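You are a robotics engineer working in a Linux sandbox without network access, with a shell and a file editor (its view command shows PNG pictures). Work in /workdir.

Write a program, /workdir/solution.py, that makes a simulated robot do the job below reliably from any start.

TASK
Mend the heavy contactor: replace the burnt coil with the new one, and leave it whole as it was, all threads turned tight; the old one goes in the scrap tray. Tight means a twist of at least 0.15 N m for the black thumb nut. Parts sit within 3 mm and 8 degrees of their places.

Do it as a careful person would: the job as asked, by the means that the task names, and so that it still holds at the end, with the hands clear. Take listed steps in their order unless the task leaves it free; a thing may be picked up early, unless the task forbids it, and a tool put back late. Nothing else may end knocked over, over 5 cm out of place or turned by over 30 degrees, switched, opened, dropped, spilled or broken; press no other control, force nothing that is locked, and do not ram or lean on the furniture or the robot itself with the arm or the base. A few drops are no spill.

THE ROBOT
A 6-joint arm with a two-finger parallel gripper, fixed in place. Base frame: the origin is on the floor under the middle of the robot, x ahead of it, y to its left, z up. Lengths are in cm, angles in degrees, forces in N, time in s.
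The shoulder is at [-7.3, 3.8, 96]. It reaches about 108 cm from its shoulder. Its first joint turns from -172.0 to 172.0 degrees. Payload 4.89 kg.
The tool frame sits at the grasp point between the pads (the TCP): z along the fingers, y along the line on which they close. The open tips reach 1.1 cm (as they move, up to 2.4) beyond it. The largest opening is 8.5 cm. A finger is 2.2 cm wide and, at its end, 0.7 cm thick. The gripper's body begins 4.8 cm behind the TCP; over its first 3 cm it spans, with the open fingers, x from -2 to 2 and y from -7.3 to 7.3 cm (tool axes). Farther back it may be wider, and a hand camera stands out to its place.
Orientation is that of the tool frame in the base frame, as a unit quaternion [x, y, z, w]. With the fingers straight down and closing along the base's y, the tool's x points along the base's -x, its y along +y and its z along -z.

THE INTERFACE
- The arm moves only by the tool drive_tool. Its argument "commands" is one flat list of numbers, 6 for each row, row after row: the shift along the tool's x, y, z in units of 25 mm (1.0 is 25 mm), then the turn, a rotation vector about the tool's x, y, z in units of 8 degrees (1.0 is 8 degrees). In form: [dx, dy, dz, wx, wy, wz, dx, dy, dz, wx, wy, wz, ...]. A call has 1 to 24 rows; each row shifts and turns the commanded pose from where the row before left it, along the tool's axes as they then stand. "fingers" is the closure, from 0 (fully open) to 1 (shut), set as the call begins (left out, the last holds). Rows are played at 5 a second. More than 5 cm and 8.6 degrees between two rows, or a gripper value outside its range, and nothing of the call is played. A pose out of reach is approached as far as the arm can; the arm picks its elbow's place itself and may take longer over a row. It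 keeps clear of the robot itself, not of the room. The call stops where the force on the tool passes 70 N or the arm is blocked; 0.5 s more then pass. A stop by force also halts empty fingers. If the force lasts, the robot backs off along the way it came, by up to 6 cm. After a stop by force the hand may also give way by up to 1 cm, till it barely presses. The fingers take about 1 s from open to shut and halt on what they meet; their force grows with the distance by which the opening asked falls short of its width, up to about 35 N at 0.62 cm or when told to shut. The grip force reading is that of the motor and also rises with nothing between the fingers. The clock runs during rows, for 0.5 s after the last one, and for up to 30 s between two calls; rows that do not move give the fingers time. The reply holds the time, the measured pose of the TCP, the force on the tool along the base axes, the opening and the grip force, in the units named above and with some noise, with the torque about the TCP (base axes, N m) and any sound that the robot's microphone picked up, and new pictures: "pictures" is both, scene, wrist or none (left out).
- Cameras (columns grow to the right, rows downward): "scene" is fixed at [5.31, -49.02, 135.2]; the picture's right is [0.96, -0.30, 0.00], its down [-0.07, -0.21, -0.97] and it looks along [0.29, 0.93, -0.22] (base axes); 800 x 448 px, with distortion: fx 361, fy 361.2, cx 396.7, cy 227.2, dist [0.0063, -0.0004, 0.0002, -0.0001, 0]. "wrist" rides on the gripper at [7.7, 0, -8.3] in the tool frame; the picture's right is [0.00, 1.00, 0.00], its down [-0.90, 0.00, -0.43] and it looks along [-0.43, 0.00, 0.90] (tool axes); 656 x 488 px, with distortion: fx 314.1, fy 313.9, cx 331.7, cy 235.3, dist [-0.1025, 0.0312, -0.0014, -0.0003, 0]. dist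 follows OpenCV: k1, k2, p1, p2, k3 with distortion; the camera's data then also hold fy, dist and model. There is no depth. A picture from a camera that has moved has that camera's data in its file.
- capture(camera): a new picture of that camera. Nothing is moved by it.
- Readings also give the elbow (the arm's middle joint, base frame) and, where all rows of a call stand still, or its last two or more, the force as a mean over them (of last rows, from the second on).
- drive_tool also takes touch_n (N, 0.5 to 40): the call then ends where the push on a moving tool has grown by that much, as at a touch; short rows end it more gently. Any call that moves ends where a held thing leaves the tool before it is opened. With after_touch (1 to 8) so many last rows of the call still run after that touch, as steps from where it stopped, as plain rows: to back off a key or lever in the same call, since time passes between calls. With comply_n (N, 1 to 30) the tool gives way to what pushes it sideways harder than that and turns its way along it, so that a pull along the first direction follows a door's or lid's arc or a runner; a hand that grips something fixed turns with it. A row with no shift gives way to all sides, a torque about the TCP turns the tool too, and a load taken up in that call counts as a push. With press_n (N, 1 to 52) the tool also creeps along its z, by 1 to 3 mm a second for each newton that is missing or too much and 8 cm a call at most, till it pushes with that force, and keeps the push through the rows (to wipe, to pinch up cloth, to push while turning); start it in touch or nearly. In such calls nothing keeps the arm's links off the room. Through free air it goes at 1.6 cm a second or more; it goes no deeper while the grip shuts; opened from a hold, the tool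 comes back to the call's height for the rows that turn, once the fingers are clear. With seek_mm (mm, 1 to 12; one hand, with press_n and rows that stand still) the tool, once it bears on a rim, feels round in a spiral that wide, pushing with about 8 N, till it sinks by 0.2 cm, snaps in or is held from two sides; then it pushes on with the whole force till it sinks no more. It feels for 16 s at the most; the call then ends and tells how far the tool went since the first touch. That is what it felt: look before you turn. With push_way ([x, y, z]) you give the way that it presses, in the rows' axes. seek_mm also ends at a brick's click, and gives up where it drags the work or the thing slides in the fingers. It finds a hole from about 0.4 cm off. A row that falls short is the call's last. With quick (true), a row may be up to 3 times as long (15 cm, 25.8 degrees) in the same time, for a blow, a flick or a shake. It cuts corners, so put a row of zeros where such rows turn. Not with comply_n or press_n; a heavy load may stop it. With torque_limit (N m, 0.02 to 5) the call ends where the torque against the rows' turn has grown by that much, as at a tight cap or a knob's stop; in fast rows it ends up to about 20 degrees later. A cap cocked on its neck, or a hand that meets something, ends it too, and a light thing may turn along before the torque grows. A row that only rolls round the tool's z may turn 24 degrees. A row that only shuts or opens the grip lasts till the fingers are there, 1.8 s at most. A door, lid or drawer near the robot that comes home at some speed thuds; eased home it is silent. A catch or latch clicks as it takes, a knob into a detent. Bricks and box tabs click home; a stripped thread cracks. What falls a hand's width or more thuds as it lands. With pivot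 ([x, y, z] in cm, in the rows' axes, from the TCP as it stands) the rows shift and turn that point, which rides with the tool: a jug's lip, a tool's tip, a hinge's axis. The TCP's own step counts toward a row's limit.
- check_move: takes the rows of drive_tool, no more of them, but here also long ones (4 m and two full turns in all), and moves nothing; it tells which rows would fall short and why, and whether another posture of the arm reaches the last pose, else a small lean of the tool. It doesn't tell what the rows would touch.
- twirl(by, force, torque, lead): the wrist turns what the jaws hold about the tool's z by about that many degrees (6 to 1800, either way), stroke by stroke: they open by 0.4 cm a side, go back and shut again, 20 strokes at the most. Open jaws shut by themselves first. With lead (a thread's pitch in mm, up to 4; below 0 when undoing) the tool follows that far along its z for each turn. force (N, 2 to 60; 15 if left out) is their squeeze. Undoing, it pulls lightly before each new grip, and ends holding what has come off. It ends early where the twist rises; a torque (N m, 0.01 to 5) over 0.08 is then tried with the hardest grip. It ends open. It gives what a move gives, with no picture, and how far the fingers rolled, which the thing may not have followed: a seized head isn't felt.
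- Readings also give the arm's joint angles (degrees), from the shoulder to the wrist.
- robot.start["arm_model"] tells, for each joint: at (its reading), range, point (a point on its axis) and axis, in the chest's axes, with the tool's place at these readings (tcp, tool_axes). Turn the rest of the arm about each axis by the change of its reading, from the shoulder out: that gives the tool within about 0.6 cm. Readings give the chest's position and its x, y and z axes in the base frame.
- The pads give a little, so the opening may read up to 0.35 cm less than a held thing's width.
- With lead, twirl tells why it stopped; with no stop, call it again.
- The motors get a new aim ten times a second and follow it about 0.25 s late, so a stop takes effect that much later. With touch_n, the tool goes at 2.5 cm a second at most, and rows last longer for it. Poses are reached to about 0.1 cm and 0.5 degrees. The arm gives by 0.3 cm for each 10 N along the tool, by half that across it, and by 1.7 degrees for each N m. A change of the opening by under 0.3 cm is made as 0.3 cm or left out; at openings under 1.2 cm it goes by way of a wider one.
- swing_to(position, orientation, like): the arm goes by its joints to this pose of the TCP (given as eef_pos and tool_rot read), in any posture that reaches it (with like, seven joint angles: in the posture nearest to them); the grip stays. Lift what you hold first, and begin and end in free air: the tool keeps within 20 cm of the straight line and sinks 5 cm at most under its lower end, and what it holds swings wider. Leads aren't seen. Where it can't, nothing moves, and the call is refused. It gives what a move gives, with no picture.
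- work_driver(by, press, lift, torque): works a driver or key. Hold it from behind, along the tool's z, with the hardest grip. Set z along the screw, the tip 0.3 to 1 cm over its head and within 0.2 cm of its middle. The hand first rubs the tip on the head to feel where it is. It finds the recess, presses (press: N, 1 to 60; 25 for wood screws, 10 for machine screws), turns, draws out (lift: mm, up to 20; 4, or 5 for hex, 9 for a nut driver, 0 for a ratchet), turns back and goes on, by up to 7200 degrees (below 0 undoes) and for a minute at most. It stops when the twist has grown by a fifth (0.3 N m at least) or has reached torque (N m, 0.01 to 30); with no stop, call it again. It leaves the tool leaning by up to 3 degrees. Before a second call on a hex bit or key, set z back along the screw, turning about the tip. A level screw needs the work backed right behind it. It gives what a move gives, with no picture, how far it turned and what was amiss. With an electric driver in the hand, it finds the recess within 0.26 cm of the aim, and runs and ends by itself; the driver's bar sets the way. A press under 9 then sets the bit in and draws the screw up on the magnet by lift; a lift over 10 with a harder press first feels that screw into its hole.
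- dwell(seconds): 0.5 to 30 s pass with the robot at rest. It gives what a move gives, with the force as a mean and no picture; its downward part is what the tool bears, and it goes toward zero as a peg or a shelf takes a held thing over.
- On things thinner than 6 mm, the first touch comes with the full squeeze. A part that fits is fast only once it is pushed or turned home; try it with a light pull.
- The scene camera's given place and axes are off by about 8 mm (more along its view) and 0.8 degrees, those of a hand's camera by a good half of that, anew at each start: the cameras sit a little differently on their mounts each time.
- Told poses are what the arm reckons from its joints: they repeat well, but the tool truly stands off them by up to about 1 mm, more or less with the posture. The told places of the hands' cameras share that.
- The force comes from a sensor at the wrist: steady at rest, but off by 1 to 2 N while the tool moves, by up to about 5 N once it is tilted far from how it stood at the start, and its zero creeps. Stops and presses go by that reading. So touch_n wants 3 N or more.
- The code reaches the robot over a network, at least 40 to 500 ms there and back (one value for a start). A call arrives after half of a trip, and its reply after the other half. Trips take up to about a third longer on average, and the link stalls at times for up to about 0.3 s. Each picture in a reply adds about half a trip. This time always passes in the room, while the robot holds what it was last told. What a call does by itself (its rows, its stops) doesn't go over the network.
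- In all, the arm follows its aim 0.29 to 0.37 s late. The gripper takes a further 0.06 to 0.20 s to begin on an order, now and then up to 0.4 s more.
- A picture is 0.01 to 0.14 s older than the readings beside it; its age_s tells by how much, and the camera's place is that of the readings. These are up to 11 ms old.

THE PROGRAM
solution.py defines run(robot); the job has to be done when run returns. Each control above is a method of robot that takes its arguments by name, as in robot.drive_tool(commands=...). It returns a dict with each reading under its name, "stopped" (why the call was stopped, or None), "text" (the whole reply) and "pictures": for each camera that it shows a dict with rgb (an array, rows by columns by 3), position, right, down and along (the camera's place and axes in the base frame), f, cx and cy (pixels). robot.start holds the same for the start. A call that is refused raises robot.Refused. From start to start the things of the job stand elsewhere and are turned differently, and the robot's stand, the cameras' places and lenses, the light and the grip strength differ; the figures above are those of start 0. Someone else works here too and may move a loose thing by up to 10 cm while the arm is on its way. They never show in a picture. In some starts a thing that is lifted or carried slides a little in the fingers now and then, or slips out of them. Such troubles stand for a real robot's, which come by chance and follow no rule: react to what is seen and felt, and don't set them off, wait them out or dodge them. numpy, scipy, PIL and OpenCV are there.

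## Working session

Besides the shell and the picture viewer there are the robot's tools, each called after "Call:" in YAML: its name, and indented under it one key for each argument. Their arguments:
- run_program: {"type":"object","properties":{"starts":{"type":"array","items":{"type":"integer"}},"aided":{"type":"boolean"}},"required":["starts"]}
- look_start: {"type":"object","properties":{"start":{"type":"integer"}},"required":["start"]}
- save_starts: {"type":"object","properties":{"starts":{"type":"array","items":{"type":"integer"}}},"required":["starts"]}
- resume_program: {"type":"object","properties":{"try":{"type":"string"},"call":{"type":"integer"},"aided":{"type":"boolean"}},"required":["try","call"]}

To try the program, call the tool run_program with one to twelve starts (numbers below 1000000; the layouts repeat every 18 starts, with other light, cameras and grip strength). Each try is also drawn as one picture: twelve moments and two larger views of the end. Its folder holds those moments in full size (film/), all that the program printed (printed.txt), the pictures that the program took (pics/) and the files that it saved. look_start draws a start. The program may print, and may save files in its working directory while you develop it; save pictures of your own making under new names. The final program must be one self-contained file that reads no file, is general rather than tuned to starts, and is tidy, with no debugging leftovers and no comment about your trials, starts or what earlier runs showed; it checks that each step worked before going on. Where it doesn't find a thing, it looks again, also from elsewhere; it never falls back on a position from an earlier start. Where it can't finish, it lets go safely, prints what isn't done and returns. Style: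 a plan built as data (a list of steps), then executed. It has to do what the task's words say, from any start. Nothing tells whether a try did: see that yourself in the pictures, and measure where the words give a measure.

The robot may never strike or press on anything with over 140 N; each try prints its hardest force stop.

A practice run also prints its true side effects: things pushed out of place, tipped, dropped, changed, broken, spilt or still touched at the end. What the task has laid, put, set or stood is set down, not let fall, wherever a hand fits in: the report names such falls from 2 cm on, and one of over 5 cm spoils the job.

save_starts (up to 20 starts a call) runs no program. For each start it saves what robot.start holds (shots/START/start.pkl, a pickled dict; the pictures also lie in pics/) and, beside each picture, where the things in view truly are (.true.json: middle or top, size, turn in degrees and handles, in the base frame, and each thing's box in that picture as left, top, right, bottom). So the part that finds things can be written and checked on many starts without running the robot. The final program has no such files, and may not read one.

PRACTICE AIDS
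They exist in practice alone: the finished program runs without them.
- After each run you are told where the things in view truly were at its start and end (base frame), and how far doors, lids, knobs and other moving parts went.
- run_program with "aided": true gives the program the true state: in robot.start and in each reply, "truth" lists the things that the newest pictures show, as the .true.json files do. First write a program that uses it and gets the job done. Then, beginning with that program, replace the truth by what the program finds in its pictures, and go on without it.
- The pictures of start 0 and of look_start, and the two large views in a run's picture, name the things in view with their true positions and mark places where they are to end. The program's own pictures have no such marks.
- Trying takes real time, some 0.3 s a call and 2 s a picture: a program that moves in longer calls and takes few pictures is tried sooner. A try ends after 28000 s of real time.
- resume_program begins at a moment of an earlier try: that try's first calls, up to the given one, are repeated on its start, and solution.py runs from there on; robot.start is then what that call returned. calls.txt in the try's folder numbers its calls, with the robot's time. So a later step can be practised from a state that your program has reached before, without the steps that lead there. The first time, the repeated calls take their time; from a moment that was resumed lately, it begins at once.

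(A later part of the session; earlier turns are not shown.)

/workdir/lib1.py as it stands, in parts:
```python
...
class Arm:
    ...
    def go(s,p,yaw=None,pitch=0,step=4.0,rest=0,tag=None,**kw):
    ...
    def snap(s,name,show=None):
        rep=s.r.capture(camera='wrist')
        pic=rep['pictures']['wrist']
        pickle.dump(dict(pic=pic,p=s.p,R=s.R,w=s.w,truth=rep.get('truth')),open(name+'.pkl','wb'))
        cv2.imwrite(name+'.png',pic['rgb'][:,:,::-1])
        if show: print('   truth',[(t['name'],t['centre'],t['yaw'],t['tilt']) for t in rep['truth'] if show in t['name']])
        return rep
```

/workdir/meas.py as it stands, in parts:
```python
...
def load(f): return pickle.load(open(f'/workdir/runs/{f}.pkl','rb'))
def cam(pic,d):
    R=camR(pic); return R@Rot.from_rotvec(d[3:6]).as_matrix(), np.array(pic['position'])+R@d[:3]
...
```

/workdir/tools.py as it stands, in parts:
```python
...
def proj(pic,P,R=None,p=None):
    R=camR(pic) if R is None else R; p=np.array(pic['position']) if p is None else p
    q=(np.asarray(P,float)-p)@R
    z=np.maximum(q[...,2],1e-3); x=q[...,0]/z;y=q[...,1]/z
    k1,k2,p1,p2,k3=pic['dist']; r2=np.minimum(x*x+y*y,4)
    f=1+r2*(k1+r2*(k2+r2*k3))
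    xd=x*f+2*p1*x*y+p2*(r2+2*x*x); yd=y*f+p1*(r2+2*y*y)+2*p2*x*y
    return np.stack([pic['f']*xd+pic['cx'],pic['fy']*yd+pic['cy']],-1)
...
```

View /workdir/v.png

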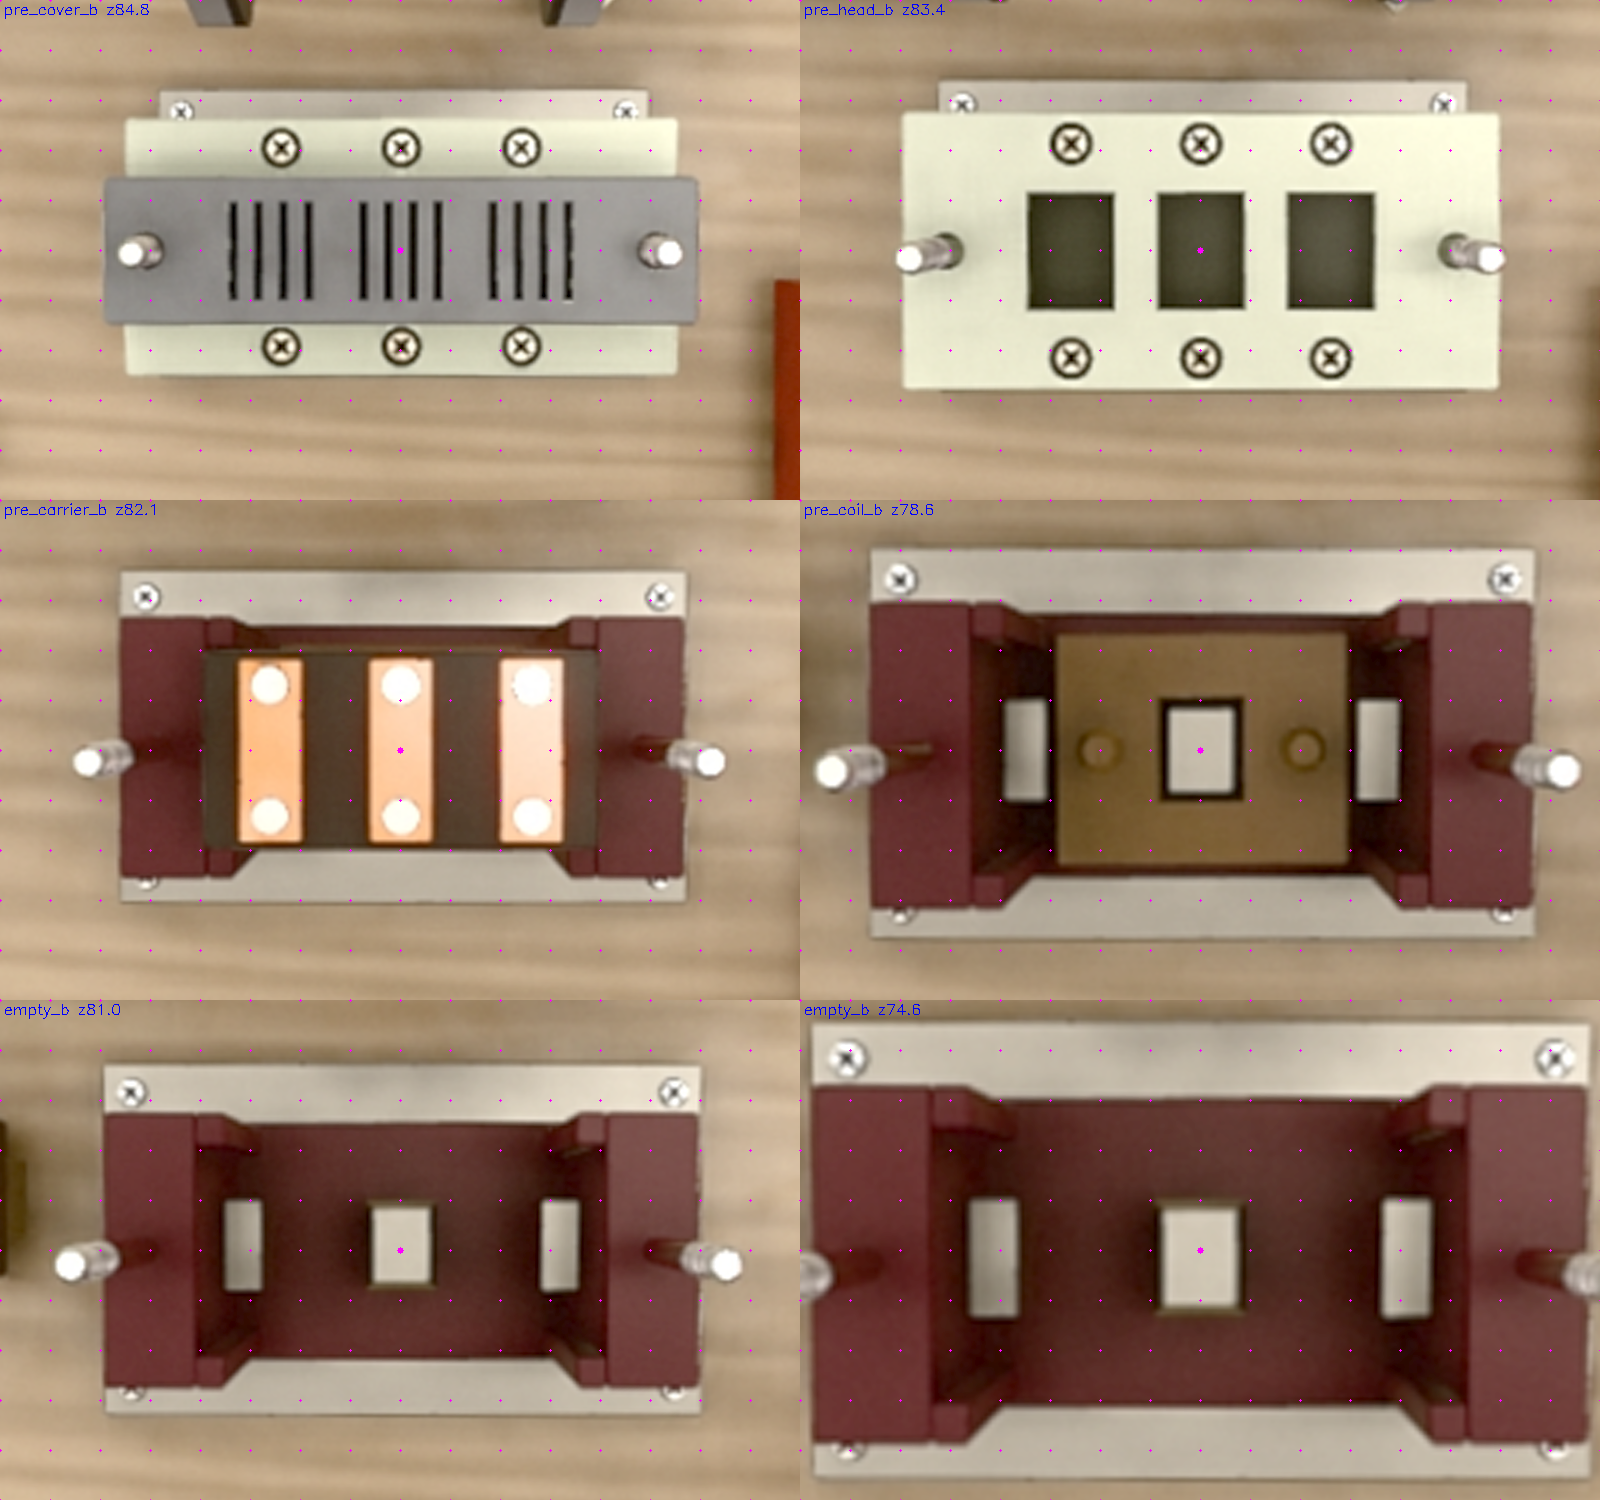

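```bash
cd /workdir && ls && cat tools.py && cat lib1.py && cat solution.py
```

```text
cal0.py
cal16.npy
lib0.py
lib1.py
m0.png
m1.png
m2.png
meas.py
meas2.py
pics
runs
shots
solution.py
start0
tools.py
v.png
v2.png
import numpy as np, cv2, pickle, json
from scipy.spatial.transform import Rotation as Rot
def camR(pic): return np.array([pic['right'],pic['down'],pic['along']],float).T
def proj(pic,P,R=None,p=None):
    R=camR(pic) if R is None else R; p=np.array(pic['position']) if p is None else p
    q=(np.asarray(P,float)-p)@R
    z=np.maximum(q[...,2],1e-3); x=q[...,0]/z;y=q[...,1]/z
    k1,k2,p1,p2,k3=pic['dist']; r2=np.minimum(x*x+y*y,4)
    f=1+r2*(k1+r2*(k2+r2*k3))
    xd=x*f+2*p1*x*y+p2*(r2+2*x*x); yd=y*f+p1*(r2+2*y*y)+2*p2*x*y
    return np.stack([pic['f']*xd+pic['cx'],pic['fy']*yd+pic['cy']],-1)
def ortho(pic,C,yaw,z,ur,vr,res,R=None,p=None):
    u=np.array([np.cos(np.radians(yaw)),np.sin(np.radians(yaw)),0]); v=np.array([-u[1],u[0],0])
    U,V=np.meshgrid(np.arange(ur[0],ur[1],res),np.arange(vr[1],vr[0],-res))
    P=np.array([C[0],C[1],z])+U[...,None]*u+V[...,None]*v
    px=proj(pic,P,R,p).astype(np.float32)
    return cv2.remap(pic['rgb'],px[...,0],px[...,1],cv2.INTER_CUBIC)
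def start(i):
    s=pickle.load(open(f'/workdir/shots/{i}/start.pkl','rb'))
    t=json.load(open(f'/workdir/shots/{i}/pics/000_scene.true.json'))['things']
    return s,t
import numpy as np, cv2, pickle, json
from scipy.spatial.transform import Rotation as Rot
def tip(w): return 2.43-(5.7-np.sqrt(5.7**2-(w/2-0.55)**2))
def Rdown(yaw,pitch=0):
    c,s=np.cos(np.radians(yaw)),np.sin(np.radians(yaw))
    return np.array([[-c,-s,0],[-s,c,0],[0,0,-1.]])@Rot.from_euler('y',-pitch,degrees=True).as_matrix()
def closure(w): return float(np.clip(1-w/8.5,0,1))
class Arm:
    def __init__(s,robot):
        s.r=robot; s.take(robot.start); s.sync()
    def take(s,rep):
        s.rep=rep; s.p=np.array(rep['eef_pos'],float); s.R=Rot.from_quat(rep['tool_rot']).as_matrix(); s.w=rep['gripper_width']; return rep
    def sync(s): s.cp,s.cR=s.p.copy(),s.R.copy()
    def yaw(s):
        j=s.rep['joint angles']; y=np.degrees(np.arctan2(-s.cR[0,1],s.cR[1,1])); r=j[0]-j[-1]
        return r+(y-r+180)%360-180
    def go(s,p,yaw=None,pitch=0,step=4.0,rest=0,tag=None,**kw):
        p=np.array(p,float); y0=s.yaw(); yaw=y0 if yaw is None else yaw
        R=Rdown(yaw,pitch); t0=Rot.from_matrix(Rdown(y0).T@s.cR).as_rotvec(); t1=np.array([0,-np.radians(pitch),0])
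        n=max(1,int(np.ceil(max(np.linalg.norm(p-s.cp)/step,np.hypot(yaw-y0,np.degrees(np.linalg.norm(t1-t0)))/8))))
        poses=[(s.cp+(p-s.cp)*i/n,Rdown(y0+(yaw-y0)*i/n)@Rot.from_rotvec(t0+(t1-t0)*i/n).as_matrix()) for i in range(n+1)]
        poses+=[poses[-1]]*rest
        rows=[list(a[1].T@(b[0]-a[0])/2.5)+list(np.degrees(Rot.from_matrix(a[1].T@b[1]).as_rotvec())/8) for a,b in zip(poses,poses[1:])]
        for i in range(0,len(rows),24):
            rep=s.take(s.r.drive_tool(commands=[float(x) for r in rows[i:i+24] for x in r],**kw))
            if rep['stopped']: break
        if rep['stopped'] or 'press_n' in kw or 'comply_n' in kw:
            d=p-s.cp; L=np.linalg.norm(d)
            if rep['stopped'] and 'row\'s line' in rep['stopped'] and L>0: s.cp=s.cp+d*((s.p-s.cp)@d)/L**2
            else: s.sync()
        else:
            s.cp,s.cR=p,R
            if np.linalg.norm(rep['wrist_force'])<3:
                s.cp=s.cp+0.2*(s.p-s.cp); s.cR=s.cR@Rot.from_rotvec(0.3*Rot.from_matrix(s.cR.T@s.R).as_rotvec()).as_matrix()
        if tag or rep['stopped']: s.brief(tag or '')
        return rep
    def grip(s,f,tag=None):
        s.take(s.r.drive_tool(commands=[0.]*6,fingers=f))
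        if tag: s.brief(tag)
    def brief(s,tag=''):
        r=s.rep
        print(tag,'t',r['time'],'p',r['eef_pos'],'F',r['wrist_force'],'T',r['torque'],'w',r['gripper_width'],'g',r['grip_force'],(r['stopped'] or '')[:150],[ (k,r[k]) for k in r if k not in ('time','eef_pos','wrist_force','torque','gripper_width','grip_force','stopped','text','pictures','truth','tool_rot','joint angles','elbow','chest position','chest axes','arm_model','mean force') and 'allow' not in k])
    def snap(s,name,show=None):
        rep=s.r.capture(camera='wrist')
        pic=rep['pictures']['wrist']
        pickle.dump(dict(pic=pic,p=s.p,R=s.R,w=s.w,truth=rep.get('truth')),open(name+'.pkl','wb'))
        cv2.imwrite(name+'.png',pic['rgb'][:,:,::-1])
        if show: print('   truth',[(t['name'],t['centre'],t['yaw'],t['tilt']) for t in rep['truth'] if show in t['name']])
        return rep
import numpy as np, cv2, pickle, json
from scipy.spatial.transform import Rotation as Rot
def tip(w): return 2.43-(5.7-np.sqrt(5.7**2-(w/2-0.55)**2))
def Rdown(yaw,pitch=0):
    c,s=np.cos(np.radians(yaw)),np.sin(np.radians(yaw))
    return np.array([[-c,-s,0],[-s,c,0],[0,0,-1.]])@Rot.from_euler('y',-pitch,degrees=True).as_matrix()
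def closure(w): return float(np.clip(1-w/8.5,0,1))
class Arm:
    def __init__(s,robot):
        s.r=robot; s.take(robot.start); s.sync()
    def take(s,rep):
        s.rep=rep; s.p=np.array(rep['eef_pos'],float); s.R=Rot.from_quat(rep['tool_rot']).as_matrix(); s.w=rep['gripper_width']; return rep
    def sync(s): s.cp,s.cR=s.p.copy(),s.R.copy()
    def yaw(s):
        j=s.rep['joint angles']; y=np.degrees(np.arctan2(-s.cR[0,1],s.cR[1,1])); r=j[0]-j[-1]
        return r+(y-r+180)%360-180
    def go(s,p,yaw=None,pitch=0,step=4.0,rest=0,tag=None,**kw):
        p=np.array(p,float); y0=s.yaw(); yaw=y0 if yaw is None else yaw
        R=Rdown(yaw,pitch); t0=Rot.from_matrix(Rdown(y0).T@s.cR).as_rotvec(); t1=np.array([0,-np.radians(pitch),0])
        n=max(1,int(np.ceil(max(np.linalg.norm(p-s.cp)/step,np.hypot(yaw-y0,np.degrees(np.linalg.norm(t1-t0)))/8))))
        poses=[(s.cp+(p-s.cp)*i/n,Rdown(y0+(yaw-y0)*i/n)@Rot.from_rotvec(t0+(t1-t0)*i/n).as_matrix()) for i in range(n+1)]
        poses+=[poses[-1]]*rest
        rows=[list(a[1].T@(b[0]-a[0])/2.5)+list(np.degrees(Rot.from_matrix(a[1].T@b[1]).as_rotvec())/8) for a,b in zip(poses,poses[1:])]
        for i in range(0,len(rows),24):
            rep=s.take(s.r.drive_tool(commands=[float(x) for r in rows[i:i+24] for x in r],**kw))
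            if rep['stopped']: break
        if rep['stopped'] or 'press_n' in kw or 'comply_n' in kw:
            d=p-s.cp; L=np.linalg.norm(d)
            if rep['stopped'] and 'row\'s line' in rep['stopped'] and L>0: s.cp=s.cp+d*((s.p-s.cp)@d)/L**2
            else: s.sync()
        else:
            s.cp,s.cR=p,R
            if np.linalg.norm(rep['wrist_force'])<3:
                s.cp=s.cp+0.2*(s.p-s.cp); s.cR=s.cR@Rot.from_rotvec(0.3*Rot.from_matrix(s.cR.T@s.R).as_rotvec()).as_matrix()
        if tag or rep['stopped']: s.brief(tag or '')
        return rep
    def grip(s,f,tag=None):
        s.take(s.r.drive_tool(commands=[0.]*6,fingers=f))
        if tag: s.brief(tag)
    def brief(s,tag=''):
        r=s.rep
        print(tag,'t',r['time'],'p',r['eef_pos'],'F',r['wrist_force'],'T',r['torque'],'w',r['gripper_width'],'g',r['grip_force'],(r['stopped'] or '')[:150],[ (k,r[k]) for k in r if k not in ('time','eef_pos','wrist_force','torque','gripper_width','grip_force','stopped','text','pictures','truth','tool_rot','joint angles','elbow','chest position','chest axes','arm_model','mean force') and 'allow' not in k])
    def snap(s,name,show=None):
        rep=s.r.capture(camera='wrist')
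        pic=rep['pictures']['wrist']
        pickle.dump(dict(pic=pic,p=s.p,R=s.R,w=s.w,truth=rep.get('truth')),open(name+'.pkl','wb'))
        cv2.imwrite(name+'.png',pic['rgb'][:,:,::-1])
        if show: print('   truth',[(t['name'],t['centre'],t['yaw'],t['tilt']) for t in rep['truth'] if show in t['name']])
        return rep

def run(robot):
    import sys,io
    sys.stdout,old=open('log.txt','w'),sys.stdout
    try: run2(robot)
    finally: sys.stdout.close(); sys.stdout=old
def run2(robot):
    a=Arm(robot)
    T=robot.start['truth']; get=lambda T,n:[t for t in T if t['name']==n]
    h=get(T,'terminal head')[0]; C=np.array(h['centre'])*[1,1,0]; yaw=h['yaw']
    u=np.array([np.cos(np.radians(yaw)),np.sin(np.radians(yaw)),0]); v=np.array([-u[1],u[0],0])
    W=lambda x,y,z: C+u*x+v*y+np.array([0,0,z])
    dirv=lambda b: np.array([np.cos(np.radians(b)),np.sin(np.radians(b)),0])
    b0=np.degrees(np.arctan2(a.p[1],a.p[0]-6)); bc=np.degrees(np.arctan2(C[1],C[0]-6))
    bs=min((-50,0,50),key=lambda b:abs(b-bc))
    for b in np.linspace(b0,bs,3)[1:]: a.go(np.array([6,0,112])+62*dirv(b),b,8,rest=1)
    a.snap('survey')
    a.go(W(0,0,100),yaw+90)
    j=a.rep['joint angles'][0]
    for k,(dy,off,z) in enumerate([(90,0,105),(180,0,94),(90,-2,92),(0,-1,94),(-90,-2,92)]):
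        y=yaw+dy
        if abs(y-j)>172: print('range',y,j); continue
        a.go(W(0,0,z)+off*dirv(y),y,rest=2); rep=a.snap(f'cal{k}')
        if get(rep['truth'],'new coil'): nc=get(rep['truth'],'new coil')[0]
    a.go(W(0,0,94),yaw)
    def inhand(tag):
        t=get(a.rep['truth'],'new coil')
        if t:
            t=t[0]; rel=a.R.T@(np.array(t['centre'])-a.p)
            print(tag,a.rep['time'],'p',a.p,'rel',rel.round(1),'tilt',t['tilt'],'yaw',t['yaw'],'w',a.w,'g',a.rep['grip_force'],'z',t['centre'][2],a.rep['stopped'] or '')
            return rel,t['tilt']
        return np.zeros(3),0
    for k in range(9):
        P=np.array(nc['centre'])*[1,1,0]; gy=bc+(nc['yaw']-bc+90)%180-90
        a.go(P+[0,0,90],gy,fingers=closure(6.4)); a.go(P+[0,0,86],gy,rest=1); rep=a.snap(f'see{k}')
        nc=get(rep['truth'],'new coil')[0]
        if nc['tilt']>5: print('EVENT tipped',nc); return
        if np.linalg.norm(np.array(nc['centre'])[:2]-P[:2])>0.3: print('EVENT moved early',P,nc); a.go(P+[0,0,90]); continue
        bad=False
        for z in (84,82,80,78.5,77):
            a.go(P+[0,0,z],gy,step=1,touch_n=5); nc=get(a.rep['truth'],'new coil')[0]
            if np.linalg.norm(np.array(nc['centre'])[:2]-P[:2])>0.3: print('EVENT moved',a.rep['time'],'z',z,P,nc); bad=True; break
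        if bad: a.go(P+[0,0,90]); continue
        a.grip(1.0); r0,t0=inhand('grip')
        for q in (P+[0,0,80],P+[0,0,85],P+[0,0,91],W(-12,-10,91),W(0,0,91),P+[0,0,91],P+[0,0,87],P+[0,0,83],P+[0,0,80]):
            a.go(q,gy,step=2,rest=1); r,t=inhand('carry')
            if np.linalg.norm(r-r0)>0.2 or abs(t-t0)>1: print('EVENT slip',k,q,r0,r,t0,t); a.snap(f'slip{k}_{int(a.rep["time"])}'); r0,t0=r,t
            if a.w<4.4: bad=True; break
        if not bad: a.go(P+[0,0,76],gy,step=0.5,touch_n=3)
        a.grip(closure(6.4)); a.go([a.p[0],a.p[1],91],gy); rep=a.snap(f'after{k}'); nc=get(rep['truth'],'new coil')[0]
```

```bash
cd /workdir && cat meas.py meas2.py && ls runs && ls runs/005_start16 | head -150 | tr '\n' ' ' && ls runs/007_start1 | tr '\n' ' '
```

```text
from tools import *
from scipy.optimize import least_squares
def load(f): return pickle.load(open(f'/workdir/runs/{f}.pkl','rb'))
def cam(pic,d):
    R=camR(pic); return R@Rot.from_rotvec(d[3:6]).as_matrix(), np.array(pic['position'])+R@d[:3]
def W(c,P): return np.asarray(P,float)@Rot.from_euler('z',c[2],degrees=True).as_matrix().T+[c[0],c[1],0]
def sym_centre(pic,R,p,c,P,rad,search):
    res=0.02; n=int((rad+search)/res)
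    im=ortho(pic,c,c[2],P[2],(P[0]-n*res,P[0]+n*res+res/2),(P[1]-n*res-res/2,P[1]+n*res),res,R,p).astype(np.float32).mean(2)
    m=int(rad/res); yy,xx=np.mgrid[-m:m+1,-m:m+1]; r=np.hypot(xx,yy)*res
    t=(-np.exp(-((r-0.37)/0.06)**2)).astype(np.float32) if P[2]>80 else (-np.exp(-((r-0.33)/0.05)**2)-1.5*np.exp(-(r/0.1)**2)+np.exp(-((r-0.22)/0.06)**2)).astype(np.float32)
    s=cv2.matchTemplate(im,t,cv2.TM_CCOEFF_NORMED); _,v,_,(x,y)=cv2.minMaxLoc(s)
    Q=[P[0]+(x+m-n)*res,P[1]-(y+m-n)*res,P[2]]
    return proj(pic,W(c,Q),R,p),v
if __name__=='__main__':
    F=['005_start16/pre_head_a','005_start16/pre_head_b','005_start16/pre_head_c','002_start16/c0','002_start16/c1','002_start16/c3','003_start16/n0','003_start16/n1','003_start16/n30','003_start16/n32','005_start16/grip_nutA','005_start16/grip_nutB','005_start16/pre_cover_a','005_start16/pre_cover_b']
    V=[load(f)['pic'] for f in F]
    x=np.array([0,0,0,0,0,0,67.18,9.19,-45,2.5,2.15])
    pts=lambda x:[(a*x[9],b*x[10],83.4) for a in(-1,0,1) for b in (-1,1)]
    for search in (0.9,0.4,0.2):
        obs=[]
        for i,pic in enumerate(V):
            R,p=cam(pic,x)
            for k,P in enumerate(pts(x)):
                q,v=sym_centre(pic,R,p,x[6:9],P,0.55,search)
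                if v>0.55: obs.append((i,k,q))
        f=lambda x:np.concatenate([proj(V[i],W(x[6:9],pts(x)[k]),*cam(V[i],x))-q for i,k,q in obs])
        r=least_squares(f,x,loss='cauchy',f_scale=0.5); x=r.x; print(len(obs),x.round(3),np.degrees(x[3:6]).round(2),np.median(abs(r.fun)))
    for i in range(len(V)): print(F[i],np.array([r.fun[2*j:2*j+2] for j,o in enumerate(obs) if o[0]==i]).mean(0).round(2))
    np.save('cal16.npy',x)
from meas import *
x=np.load('cal16.npy')
def grid(f,z,ur,vr,res=0.025,c=None):
    pic=load(f)['pic']; c=x[6:9] if c is None else c
    im=ortho(pic,c,c[2],z,ur,vr,res,*cam(pic,x))[:,:,::-1]
    im=(255*(im/255.)**0.7).astype(np.uint8).copy()
    for a in range(int(np.ceil(ur[0])),int(ur[1])+1):
        for b in range(int(np.ceil(vr[0])),int(vr[1])+1): cv2.circle(im,(int(round((a-ur[0])/res)),int(round((vr[1]-b)/res))),1 if a or b else 3,(255,0,255),-1)
    cv2.putText(im,f'{f.split("/")[1]} z{z}',(3,14),0,0.5,(255,0,0),1)
    return im
if __name__=='__main__':
    S='005_start16/'
    L=[(S+'pre_cover_b',84.8),(S+'pre_head_b',83.4),(S+'pre_carrier_b',82.1),(S+'pre_coil_b',78.6),(S+'empty_b',81.0),(S+'empty_b',74.6)]
    im=[grid(f,z,(-8,8),(-5,5),0.02) for f,z in L]
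    cv2.imwrite('v.png',np.vstack([np.hstack(im[i:i+2]) for i in (0,2,4)]))
002_start16
003_start16
004_start16
005_start16
006_start16
007_start1
007_start10
007_start11
007_start14
007_start2
007_start3
007_start7
007_start9
008_start18
008_start23
008_start24
008_start26
008_start29
008_start30
008_start31
008_start33
008_start35
008_start38
008_start43
008_start47
calls.txt empty_a.pkl empty_a.png empty_b.pkl empty_b.png empty_c.pkl empty_c.png film film.png grip_carrier.pkl grip_carrier.png grip_coil.pkl grip_coil.png grip_cover.pkl grip_cover.png grip_head.pkl grip_head.png grip_nutA.pkl grip_nutA.png grip_nutB.pkl grip_nutB.png grip_sprA.pkl grip_sprA.png grip_sprB.pkl grip_sprB.png held_carrier.pkl held_carrier.png held_coil.pkl held_coil.png held_cover.pkl held_cover.png held_head.pkl held_head.png held_nutA.pkl held_nutA.png held_nutB.pkl held_nutB.png held_sprA.pkl held_sprA.png held_sprB.pkl held_sprB.png low_carrier.pkl low_carrier.png low_coil.pkl low_coil.png low_cover.pkl low_cover.png low_head.pkl low_head.png low_nutA.pkl low_nutA.png low_nutB.pkl low_nutB.png low_sprA.pkl low_sprA.png low_sprB.pkl low_sprB.png park_carrier.pkl park_carrier.png park_coil.pkl park_coil.png park_cover.pkl park_cover.png park_head.pkl park_head.png park_nutA.pkl park_nutA.png park_nutB.pkl park_nutB.png park_sprA.pkl park_sprA.png park_sprB.pkl park_sprB.png parkhi_carrier.pkl parkhi_carrier.png parkhi_coil.pkl parkhi_coil.png parkhi_cover.pkl parkhi_cover.png parkhi_head.pkl parkhi_head.png parkhi_nutA.pkl parkhi_nutA.png parkhi_nutB.pkl parkhi_nutB.png parkhi_sprA.pkl parkhi_sprA.png parkhi_sprB.pkl parkhi_sprB.png pics pre_carrier_a.pkl pre_carrier_a.png pre_carrier_b.pkl pre_carrier_b.png pre_carrier_c.pkl pre_carrier_c.png pre_coil_a.pkl pre_coil_a.png pre_coil_b.pkl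 pre_coil_b.png pre_coil_c.pkl pre_coil_c.png pre_cover_a.pkl pre_cover_a.png pre_cover_b.pkl pre_cover_b.png pre_cover_c.pkl pre_cover_c.png pre_head_a.pkl pre_head_a.png pre_head_b.pkl pre_head_b.png pre_head_c.pkl pre_head_c.png pre_sprA_a.pkl pre_sprA_a.png pre_sprA_b.pkl pre_sprA_b.png pre_sprA_c.pkl pre_sprA_c.png pre_sprB_a.pkl pre_sprB_a.png pre_sprB_b.pkl pre_sprB_b.png pre_sprB_c.pkl pre_sprB_c.png printed.txt solution.py cal0.pkl cal0.png cal1.pkl cal1.png cal2.pkl cal2.png cal3.pkl cal3.png calls.txt film film.png lost.pkl lost.png lost2.pkl lost2.png pics printed.txt see0.pkl see0.png solution.py survey.pkl survey.png 
```

View /workdir/start0/pics/000_scene.png

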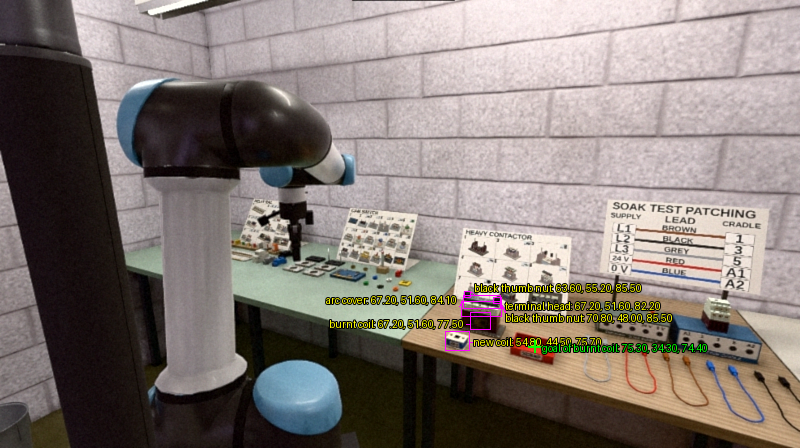

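```bash
cd /workdir && python3 -c "
import cv2,numpy as np
S='runs/005_start16/'
L=['pre_cover_a','pre_carrier_a','pre_sprA_a','empty_a','parkhi_sprB','parkhi_carrier']
im=[cv2.imread(S+f+'.png') for f in L]
cv2.imwrite('v.png',np.vstack([np.hstack(im[:3]),np.hstack(im[3:])]))
"; cat shots/0/pics/000_scene.true.json | head -c 2500
```

```text
{"time_s": 0.0, "things": [{"name": "new coil", "centre": [54.8, 44.5, 75.7], "size": [5.8, 4.6, 3.5], "yaw": 132.0, "tilt": 0, "foot_top_z": [74.0, 77.5], "box": [445, 331, 469, 350]}, {"name": "terminal head", "centre": [67.2, 51.6, 82.2], "size": [12.0, 5.6, 2.4], "yaw": -45.0, "tilt": 0, "foot_top_z": [81.0, 83.4], "box": [461, 301, 501, 316]}, {"name": "arc cover", "centre": [67.2, 51.6, 84.1], "size": [12.0, 3.0, 1.4], "yaw": -45.0, "tilt": 0, "foot_top_z": [83.4, 84.8], "box": [463, 295, 500, 308]}, {"name": "black thumb nut", "centre": [63.6, 55.2, 85.5], "size": [2.4, 2.4, 1.4], "yaw": -45.0, "tilt": 0, "foot_top_z": [84.8, 86.2], "box": [464, 291, 470, 297]}, {"name": "black thumb nut", "centre": [70.8, 48.0, 85.5], "size": [2.4, 2.4, 1.4], "yaw": -45.0, "tilt": 0, "foot_top_z": [84.8, 86.2], "box": [493, 297, 501, 303]}, {"name": "burnt coil", "centre": [67.2, 51.6, 77.5], "size": [5.8, 4.6, 3.5], "yaw": -45.0, "tilt": 0, "foot_top_z": [75.8, 79.3], "box": [470, 312, 490, 329]}, {"name": "scrap tray", "top": [75.3, 34.3, 74.4], "size": [11.2, 9.2], "yaw": 135.0}]}
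```

View /workdir/v.png

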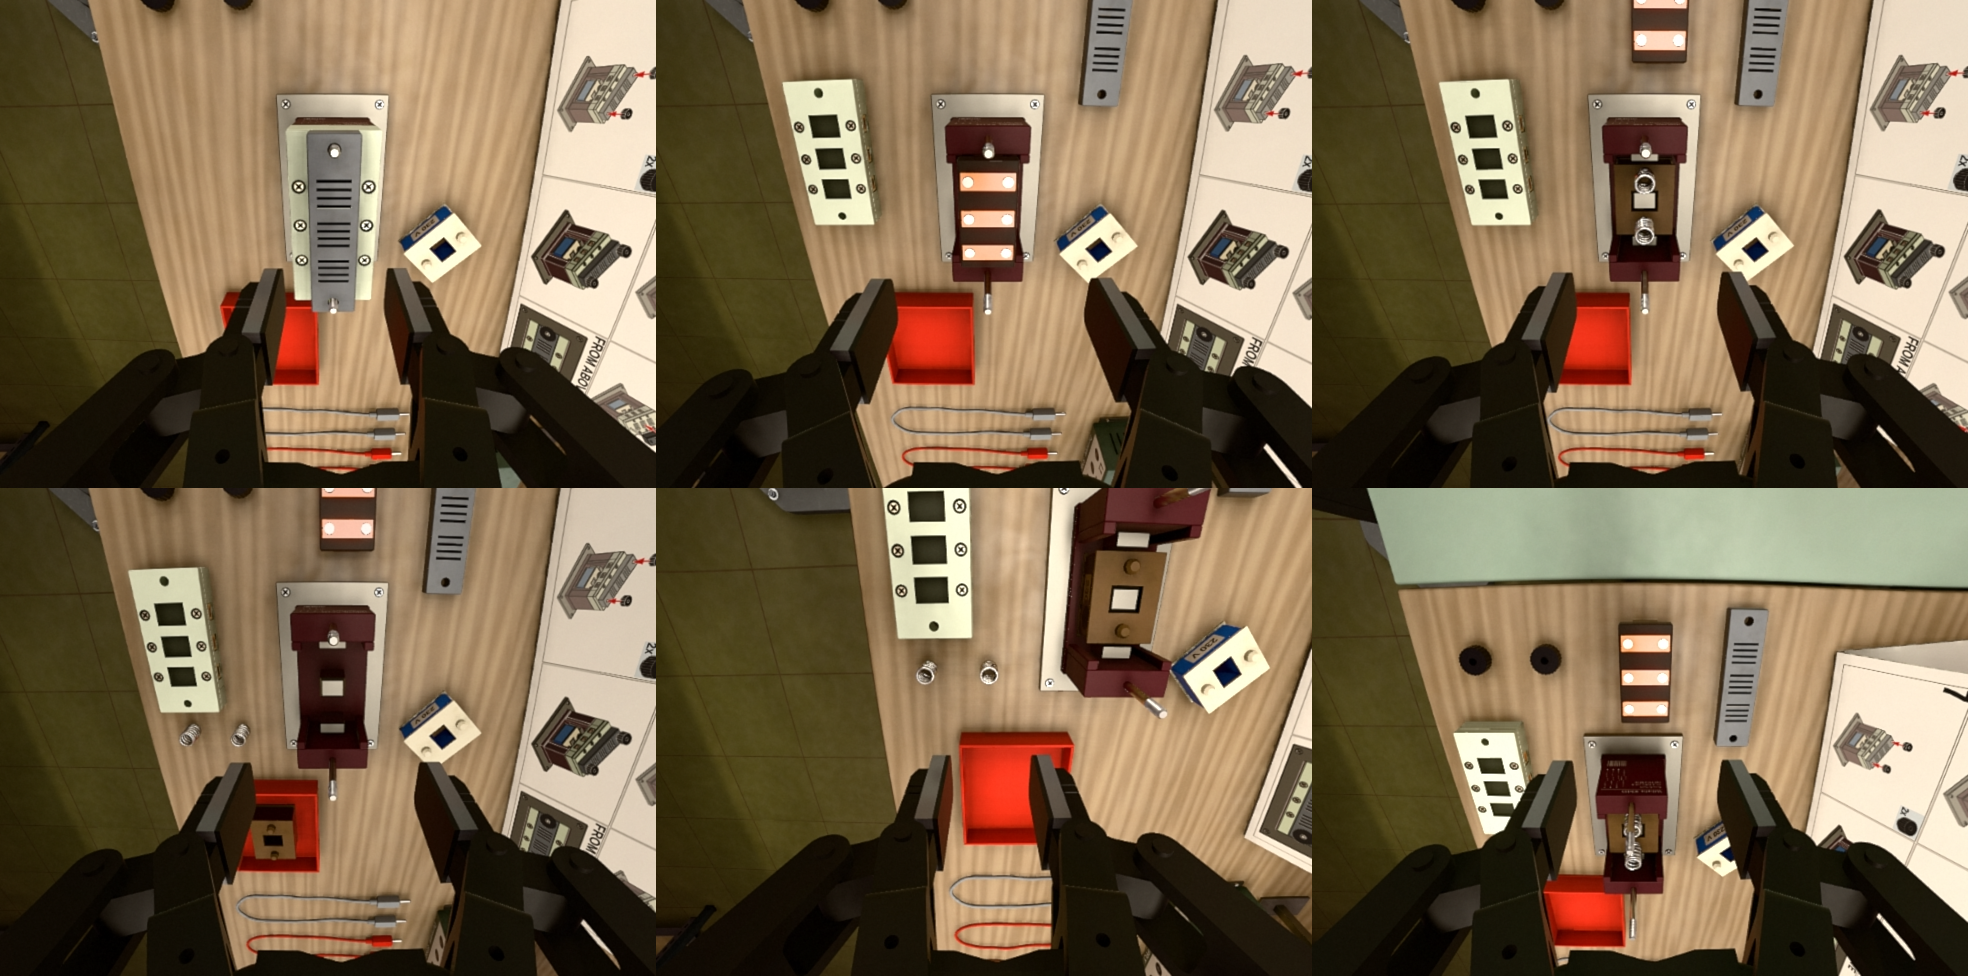

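```bash
cd /workdir && cat > solution.py <<'EOF'
EOF
cat lib1.py > solution.py; cat >> solution.py <<'EOF'

def run(robot):
    a=Arm(robot)
    C=np.array([67.15,9.2,0]); yaw=-45
    u=np.array([np.cos(np.radians(yaw)),np.sin(np.radians(yaw)),0]); v=np.array([-u[1],u[0],0])
    W=lambda x,y,z: C+u*x+v*y+np.array([0,0,z])
    a.go([a.p[0],a.p[1],95],fingers=0)
    def look(name,tgt,dy,dist,el):
        y=yaw+dy; d=np.array([np.cos(np.radians(y)),np.sin(np.radians(y)),0])
        eye=tgt-d*dist*np.cos(np.radians(el))+[0,0,dist*np.sin(np.radians(el))]
        p=eye+7.7*d-[0,0,8.3]
        a.go([a.cp[0],a.cp[1],max(a.cp[2],92)]); a.go([p[0],p[1],max(p[2],92)],y); a.go(p,y,rest=2,touch_n=5); a.snap(name)
    look('car_e',W(-14,1,76),0,16,50)
    look('car_s',W(-14,1,76),90,16,50)
    look('car_t',W(-14,1,76),90,14,90)
    look('nut_s',W(-15,-10,75),90,15,52)
    look('nut_t',W(-15,-10,75),90,13,90)
    look('spr_s',W(6,-12,75),0,15,55)
    look('spr_t',W(6,-12,75),0,14,90)
    look('head_s',W(-3,-13,76),90,18,50)
    look('base_s',W(0,0,78),90,24,55)
    look('base_t',W(0,0,78),90,20,90)
    look('coil_t',np.array([78.2,12.7,77]),0,15,90)
    look('tray_t',W(18,-6.5,75),90,22,80)
    look('tray_s',W(18,-6.5,75),0,22,60)
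EOF
```

```text
(no output)
```

Call:
resume_program:
  try: "005_start16"
  call: 183
  aided: true

```text
start 16: the program ran to its end; ended at 711 s after 53 calls; force stops 0; side effects: none; picture: runs/009_start16/film.png
truly, at the start (base frame, cm): new coil middle [78.2, 12.7, 75.7], turned 90.0 degrees; terminal head middle [67.2, 9.2, 82.2], turned -45.0 degrees; arc cover middle [67.2, 9.2, 84.1], turned -45.0 degrees; black thumb nut middle [63.6, 12.8, 85.5], turned -45.0 degrees; black thumb nut middle [70.8, 5.6, 85.5], turned -45.0 degrees; burnt coil middle [67.2, 9.2, 77.5], turned -45.0 degrees; scrap tray top [75.3, -8.1, 74.4], turned 135.0 degrees; contactor leaflet middle [90.8, 26.7, 87.3], turned -39.0 degrees; scrap tray middle [75.3, -8.1, 75.3], turned -45.0 degrees
truly, at the end (base frame, cm): new coil middle [78.2, 12.7, 75.7], turned 90.0 degrees; return spring middle [61.5, -4.9, 75.1], turned -45.0 degrees; return spring middle [65.1, -1.3, 75.1], turned -45.0 degrees; magnet carrier middle [58.1, 19.8, 75.4], turned -45.0 degrees; terminal head middle [55.9, 2.1, 75.2], turned -45.0 degrees; arc cover middle [64.4, 24.7, 74.7], turned -45.0 degrees; black thumb nut middle [47.4, 10.6, 74.7], turned 133.0 degrees; black thumb nut middle [51.6, 14.8, 74.7], turned 133.0 degrees; burnt coil middle [75.3, -8.1, 76.1], turned -45.0 degrees; scrap tray top [75.3, -8.1, 74.4], turned 135.0 degrees; scrap tray middle [75.3, -8.1, 75.3], turned -45.0 degrees; grey lead middle [88.7, -18.9, 74.3]; grey plug middle [96.1, -8.1, 74.6], turned -45.0 degrees; grey plug middle [99.5, -11.5, 74.6], turned -45.0 degrees; red lead middle [95.9, -26.1, 74.3]; red plug middle [103.3, -15.3, 74.6], turned -45.0 degrees
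```

```bash
cd /workdir && cat > m3.py <<'EOF'
from meas import *
x=np.load('cal16.npy')
def crop(f,P,half,sc=4):
    pic=load(f)['pic']; R,p=cam(pic,x); q=proj(pic,W(x[6:9],P),R,p)
    M=np.array([[sc,0,-sc*(q[0]-half[0])],[0,sc,-sc*(q[1]-half[1])]],float)
    im=cv2.warpAffine(pic['rgb'],M,(2*half[0]*sc,2*half[1]*sc),flags=cv2.INTER_CUBIC)[:,:,::-1]
    return (255*(im/255.)**0.65).astype(np.uint8).copy()
if __name__=='__main__':
    S='009_start16/'
    a=[crop(S+'car_e',(-14,1,75.5),(100,100),3),crop(S+'car_s',(-14,1,75.5),(100,100),3),crop(S+'car_t',(-14,1,76.8),(100,100),3)]
    b=[crop(S+'nut_s',(-15,-13,74.7),(37,50),6)[:,:450],crop(S+'nut_t',(-15,-13,74.7),(38,50),6)[:,:450],crop(S+'spr_s',(6,-14,75),(38,50),6)[:,:450],crop(S+'spr_t',(6,-14,75),(38,50),6)[:,:450]]
    b=np.hstack(b); b=np.pad(b,((0,0),(0,1800-b.shape[1]),(0,0)))
    cv2.imwrite('v.png',np.vstack([np.hstack(a),b]))
    a=[crop(S+'base_s',(0,0,79),(150,110),3),crop(S+'base_t',(0,0,79),(150,110),3)]
    b=[crop(S+'head_s',(-3,-13,75),(150,90),3),crop(S+'tray_t',(18,-6.5,75),(150,90),3)]
    cv2.imwrite('v2.png',np.vstack([np.hstack(a),np.hstack(b)]))
EOF
python3 m3.py
```

```text
(no output)
```

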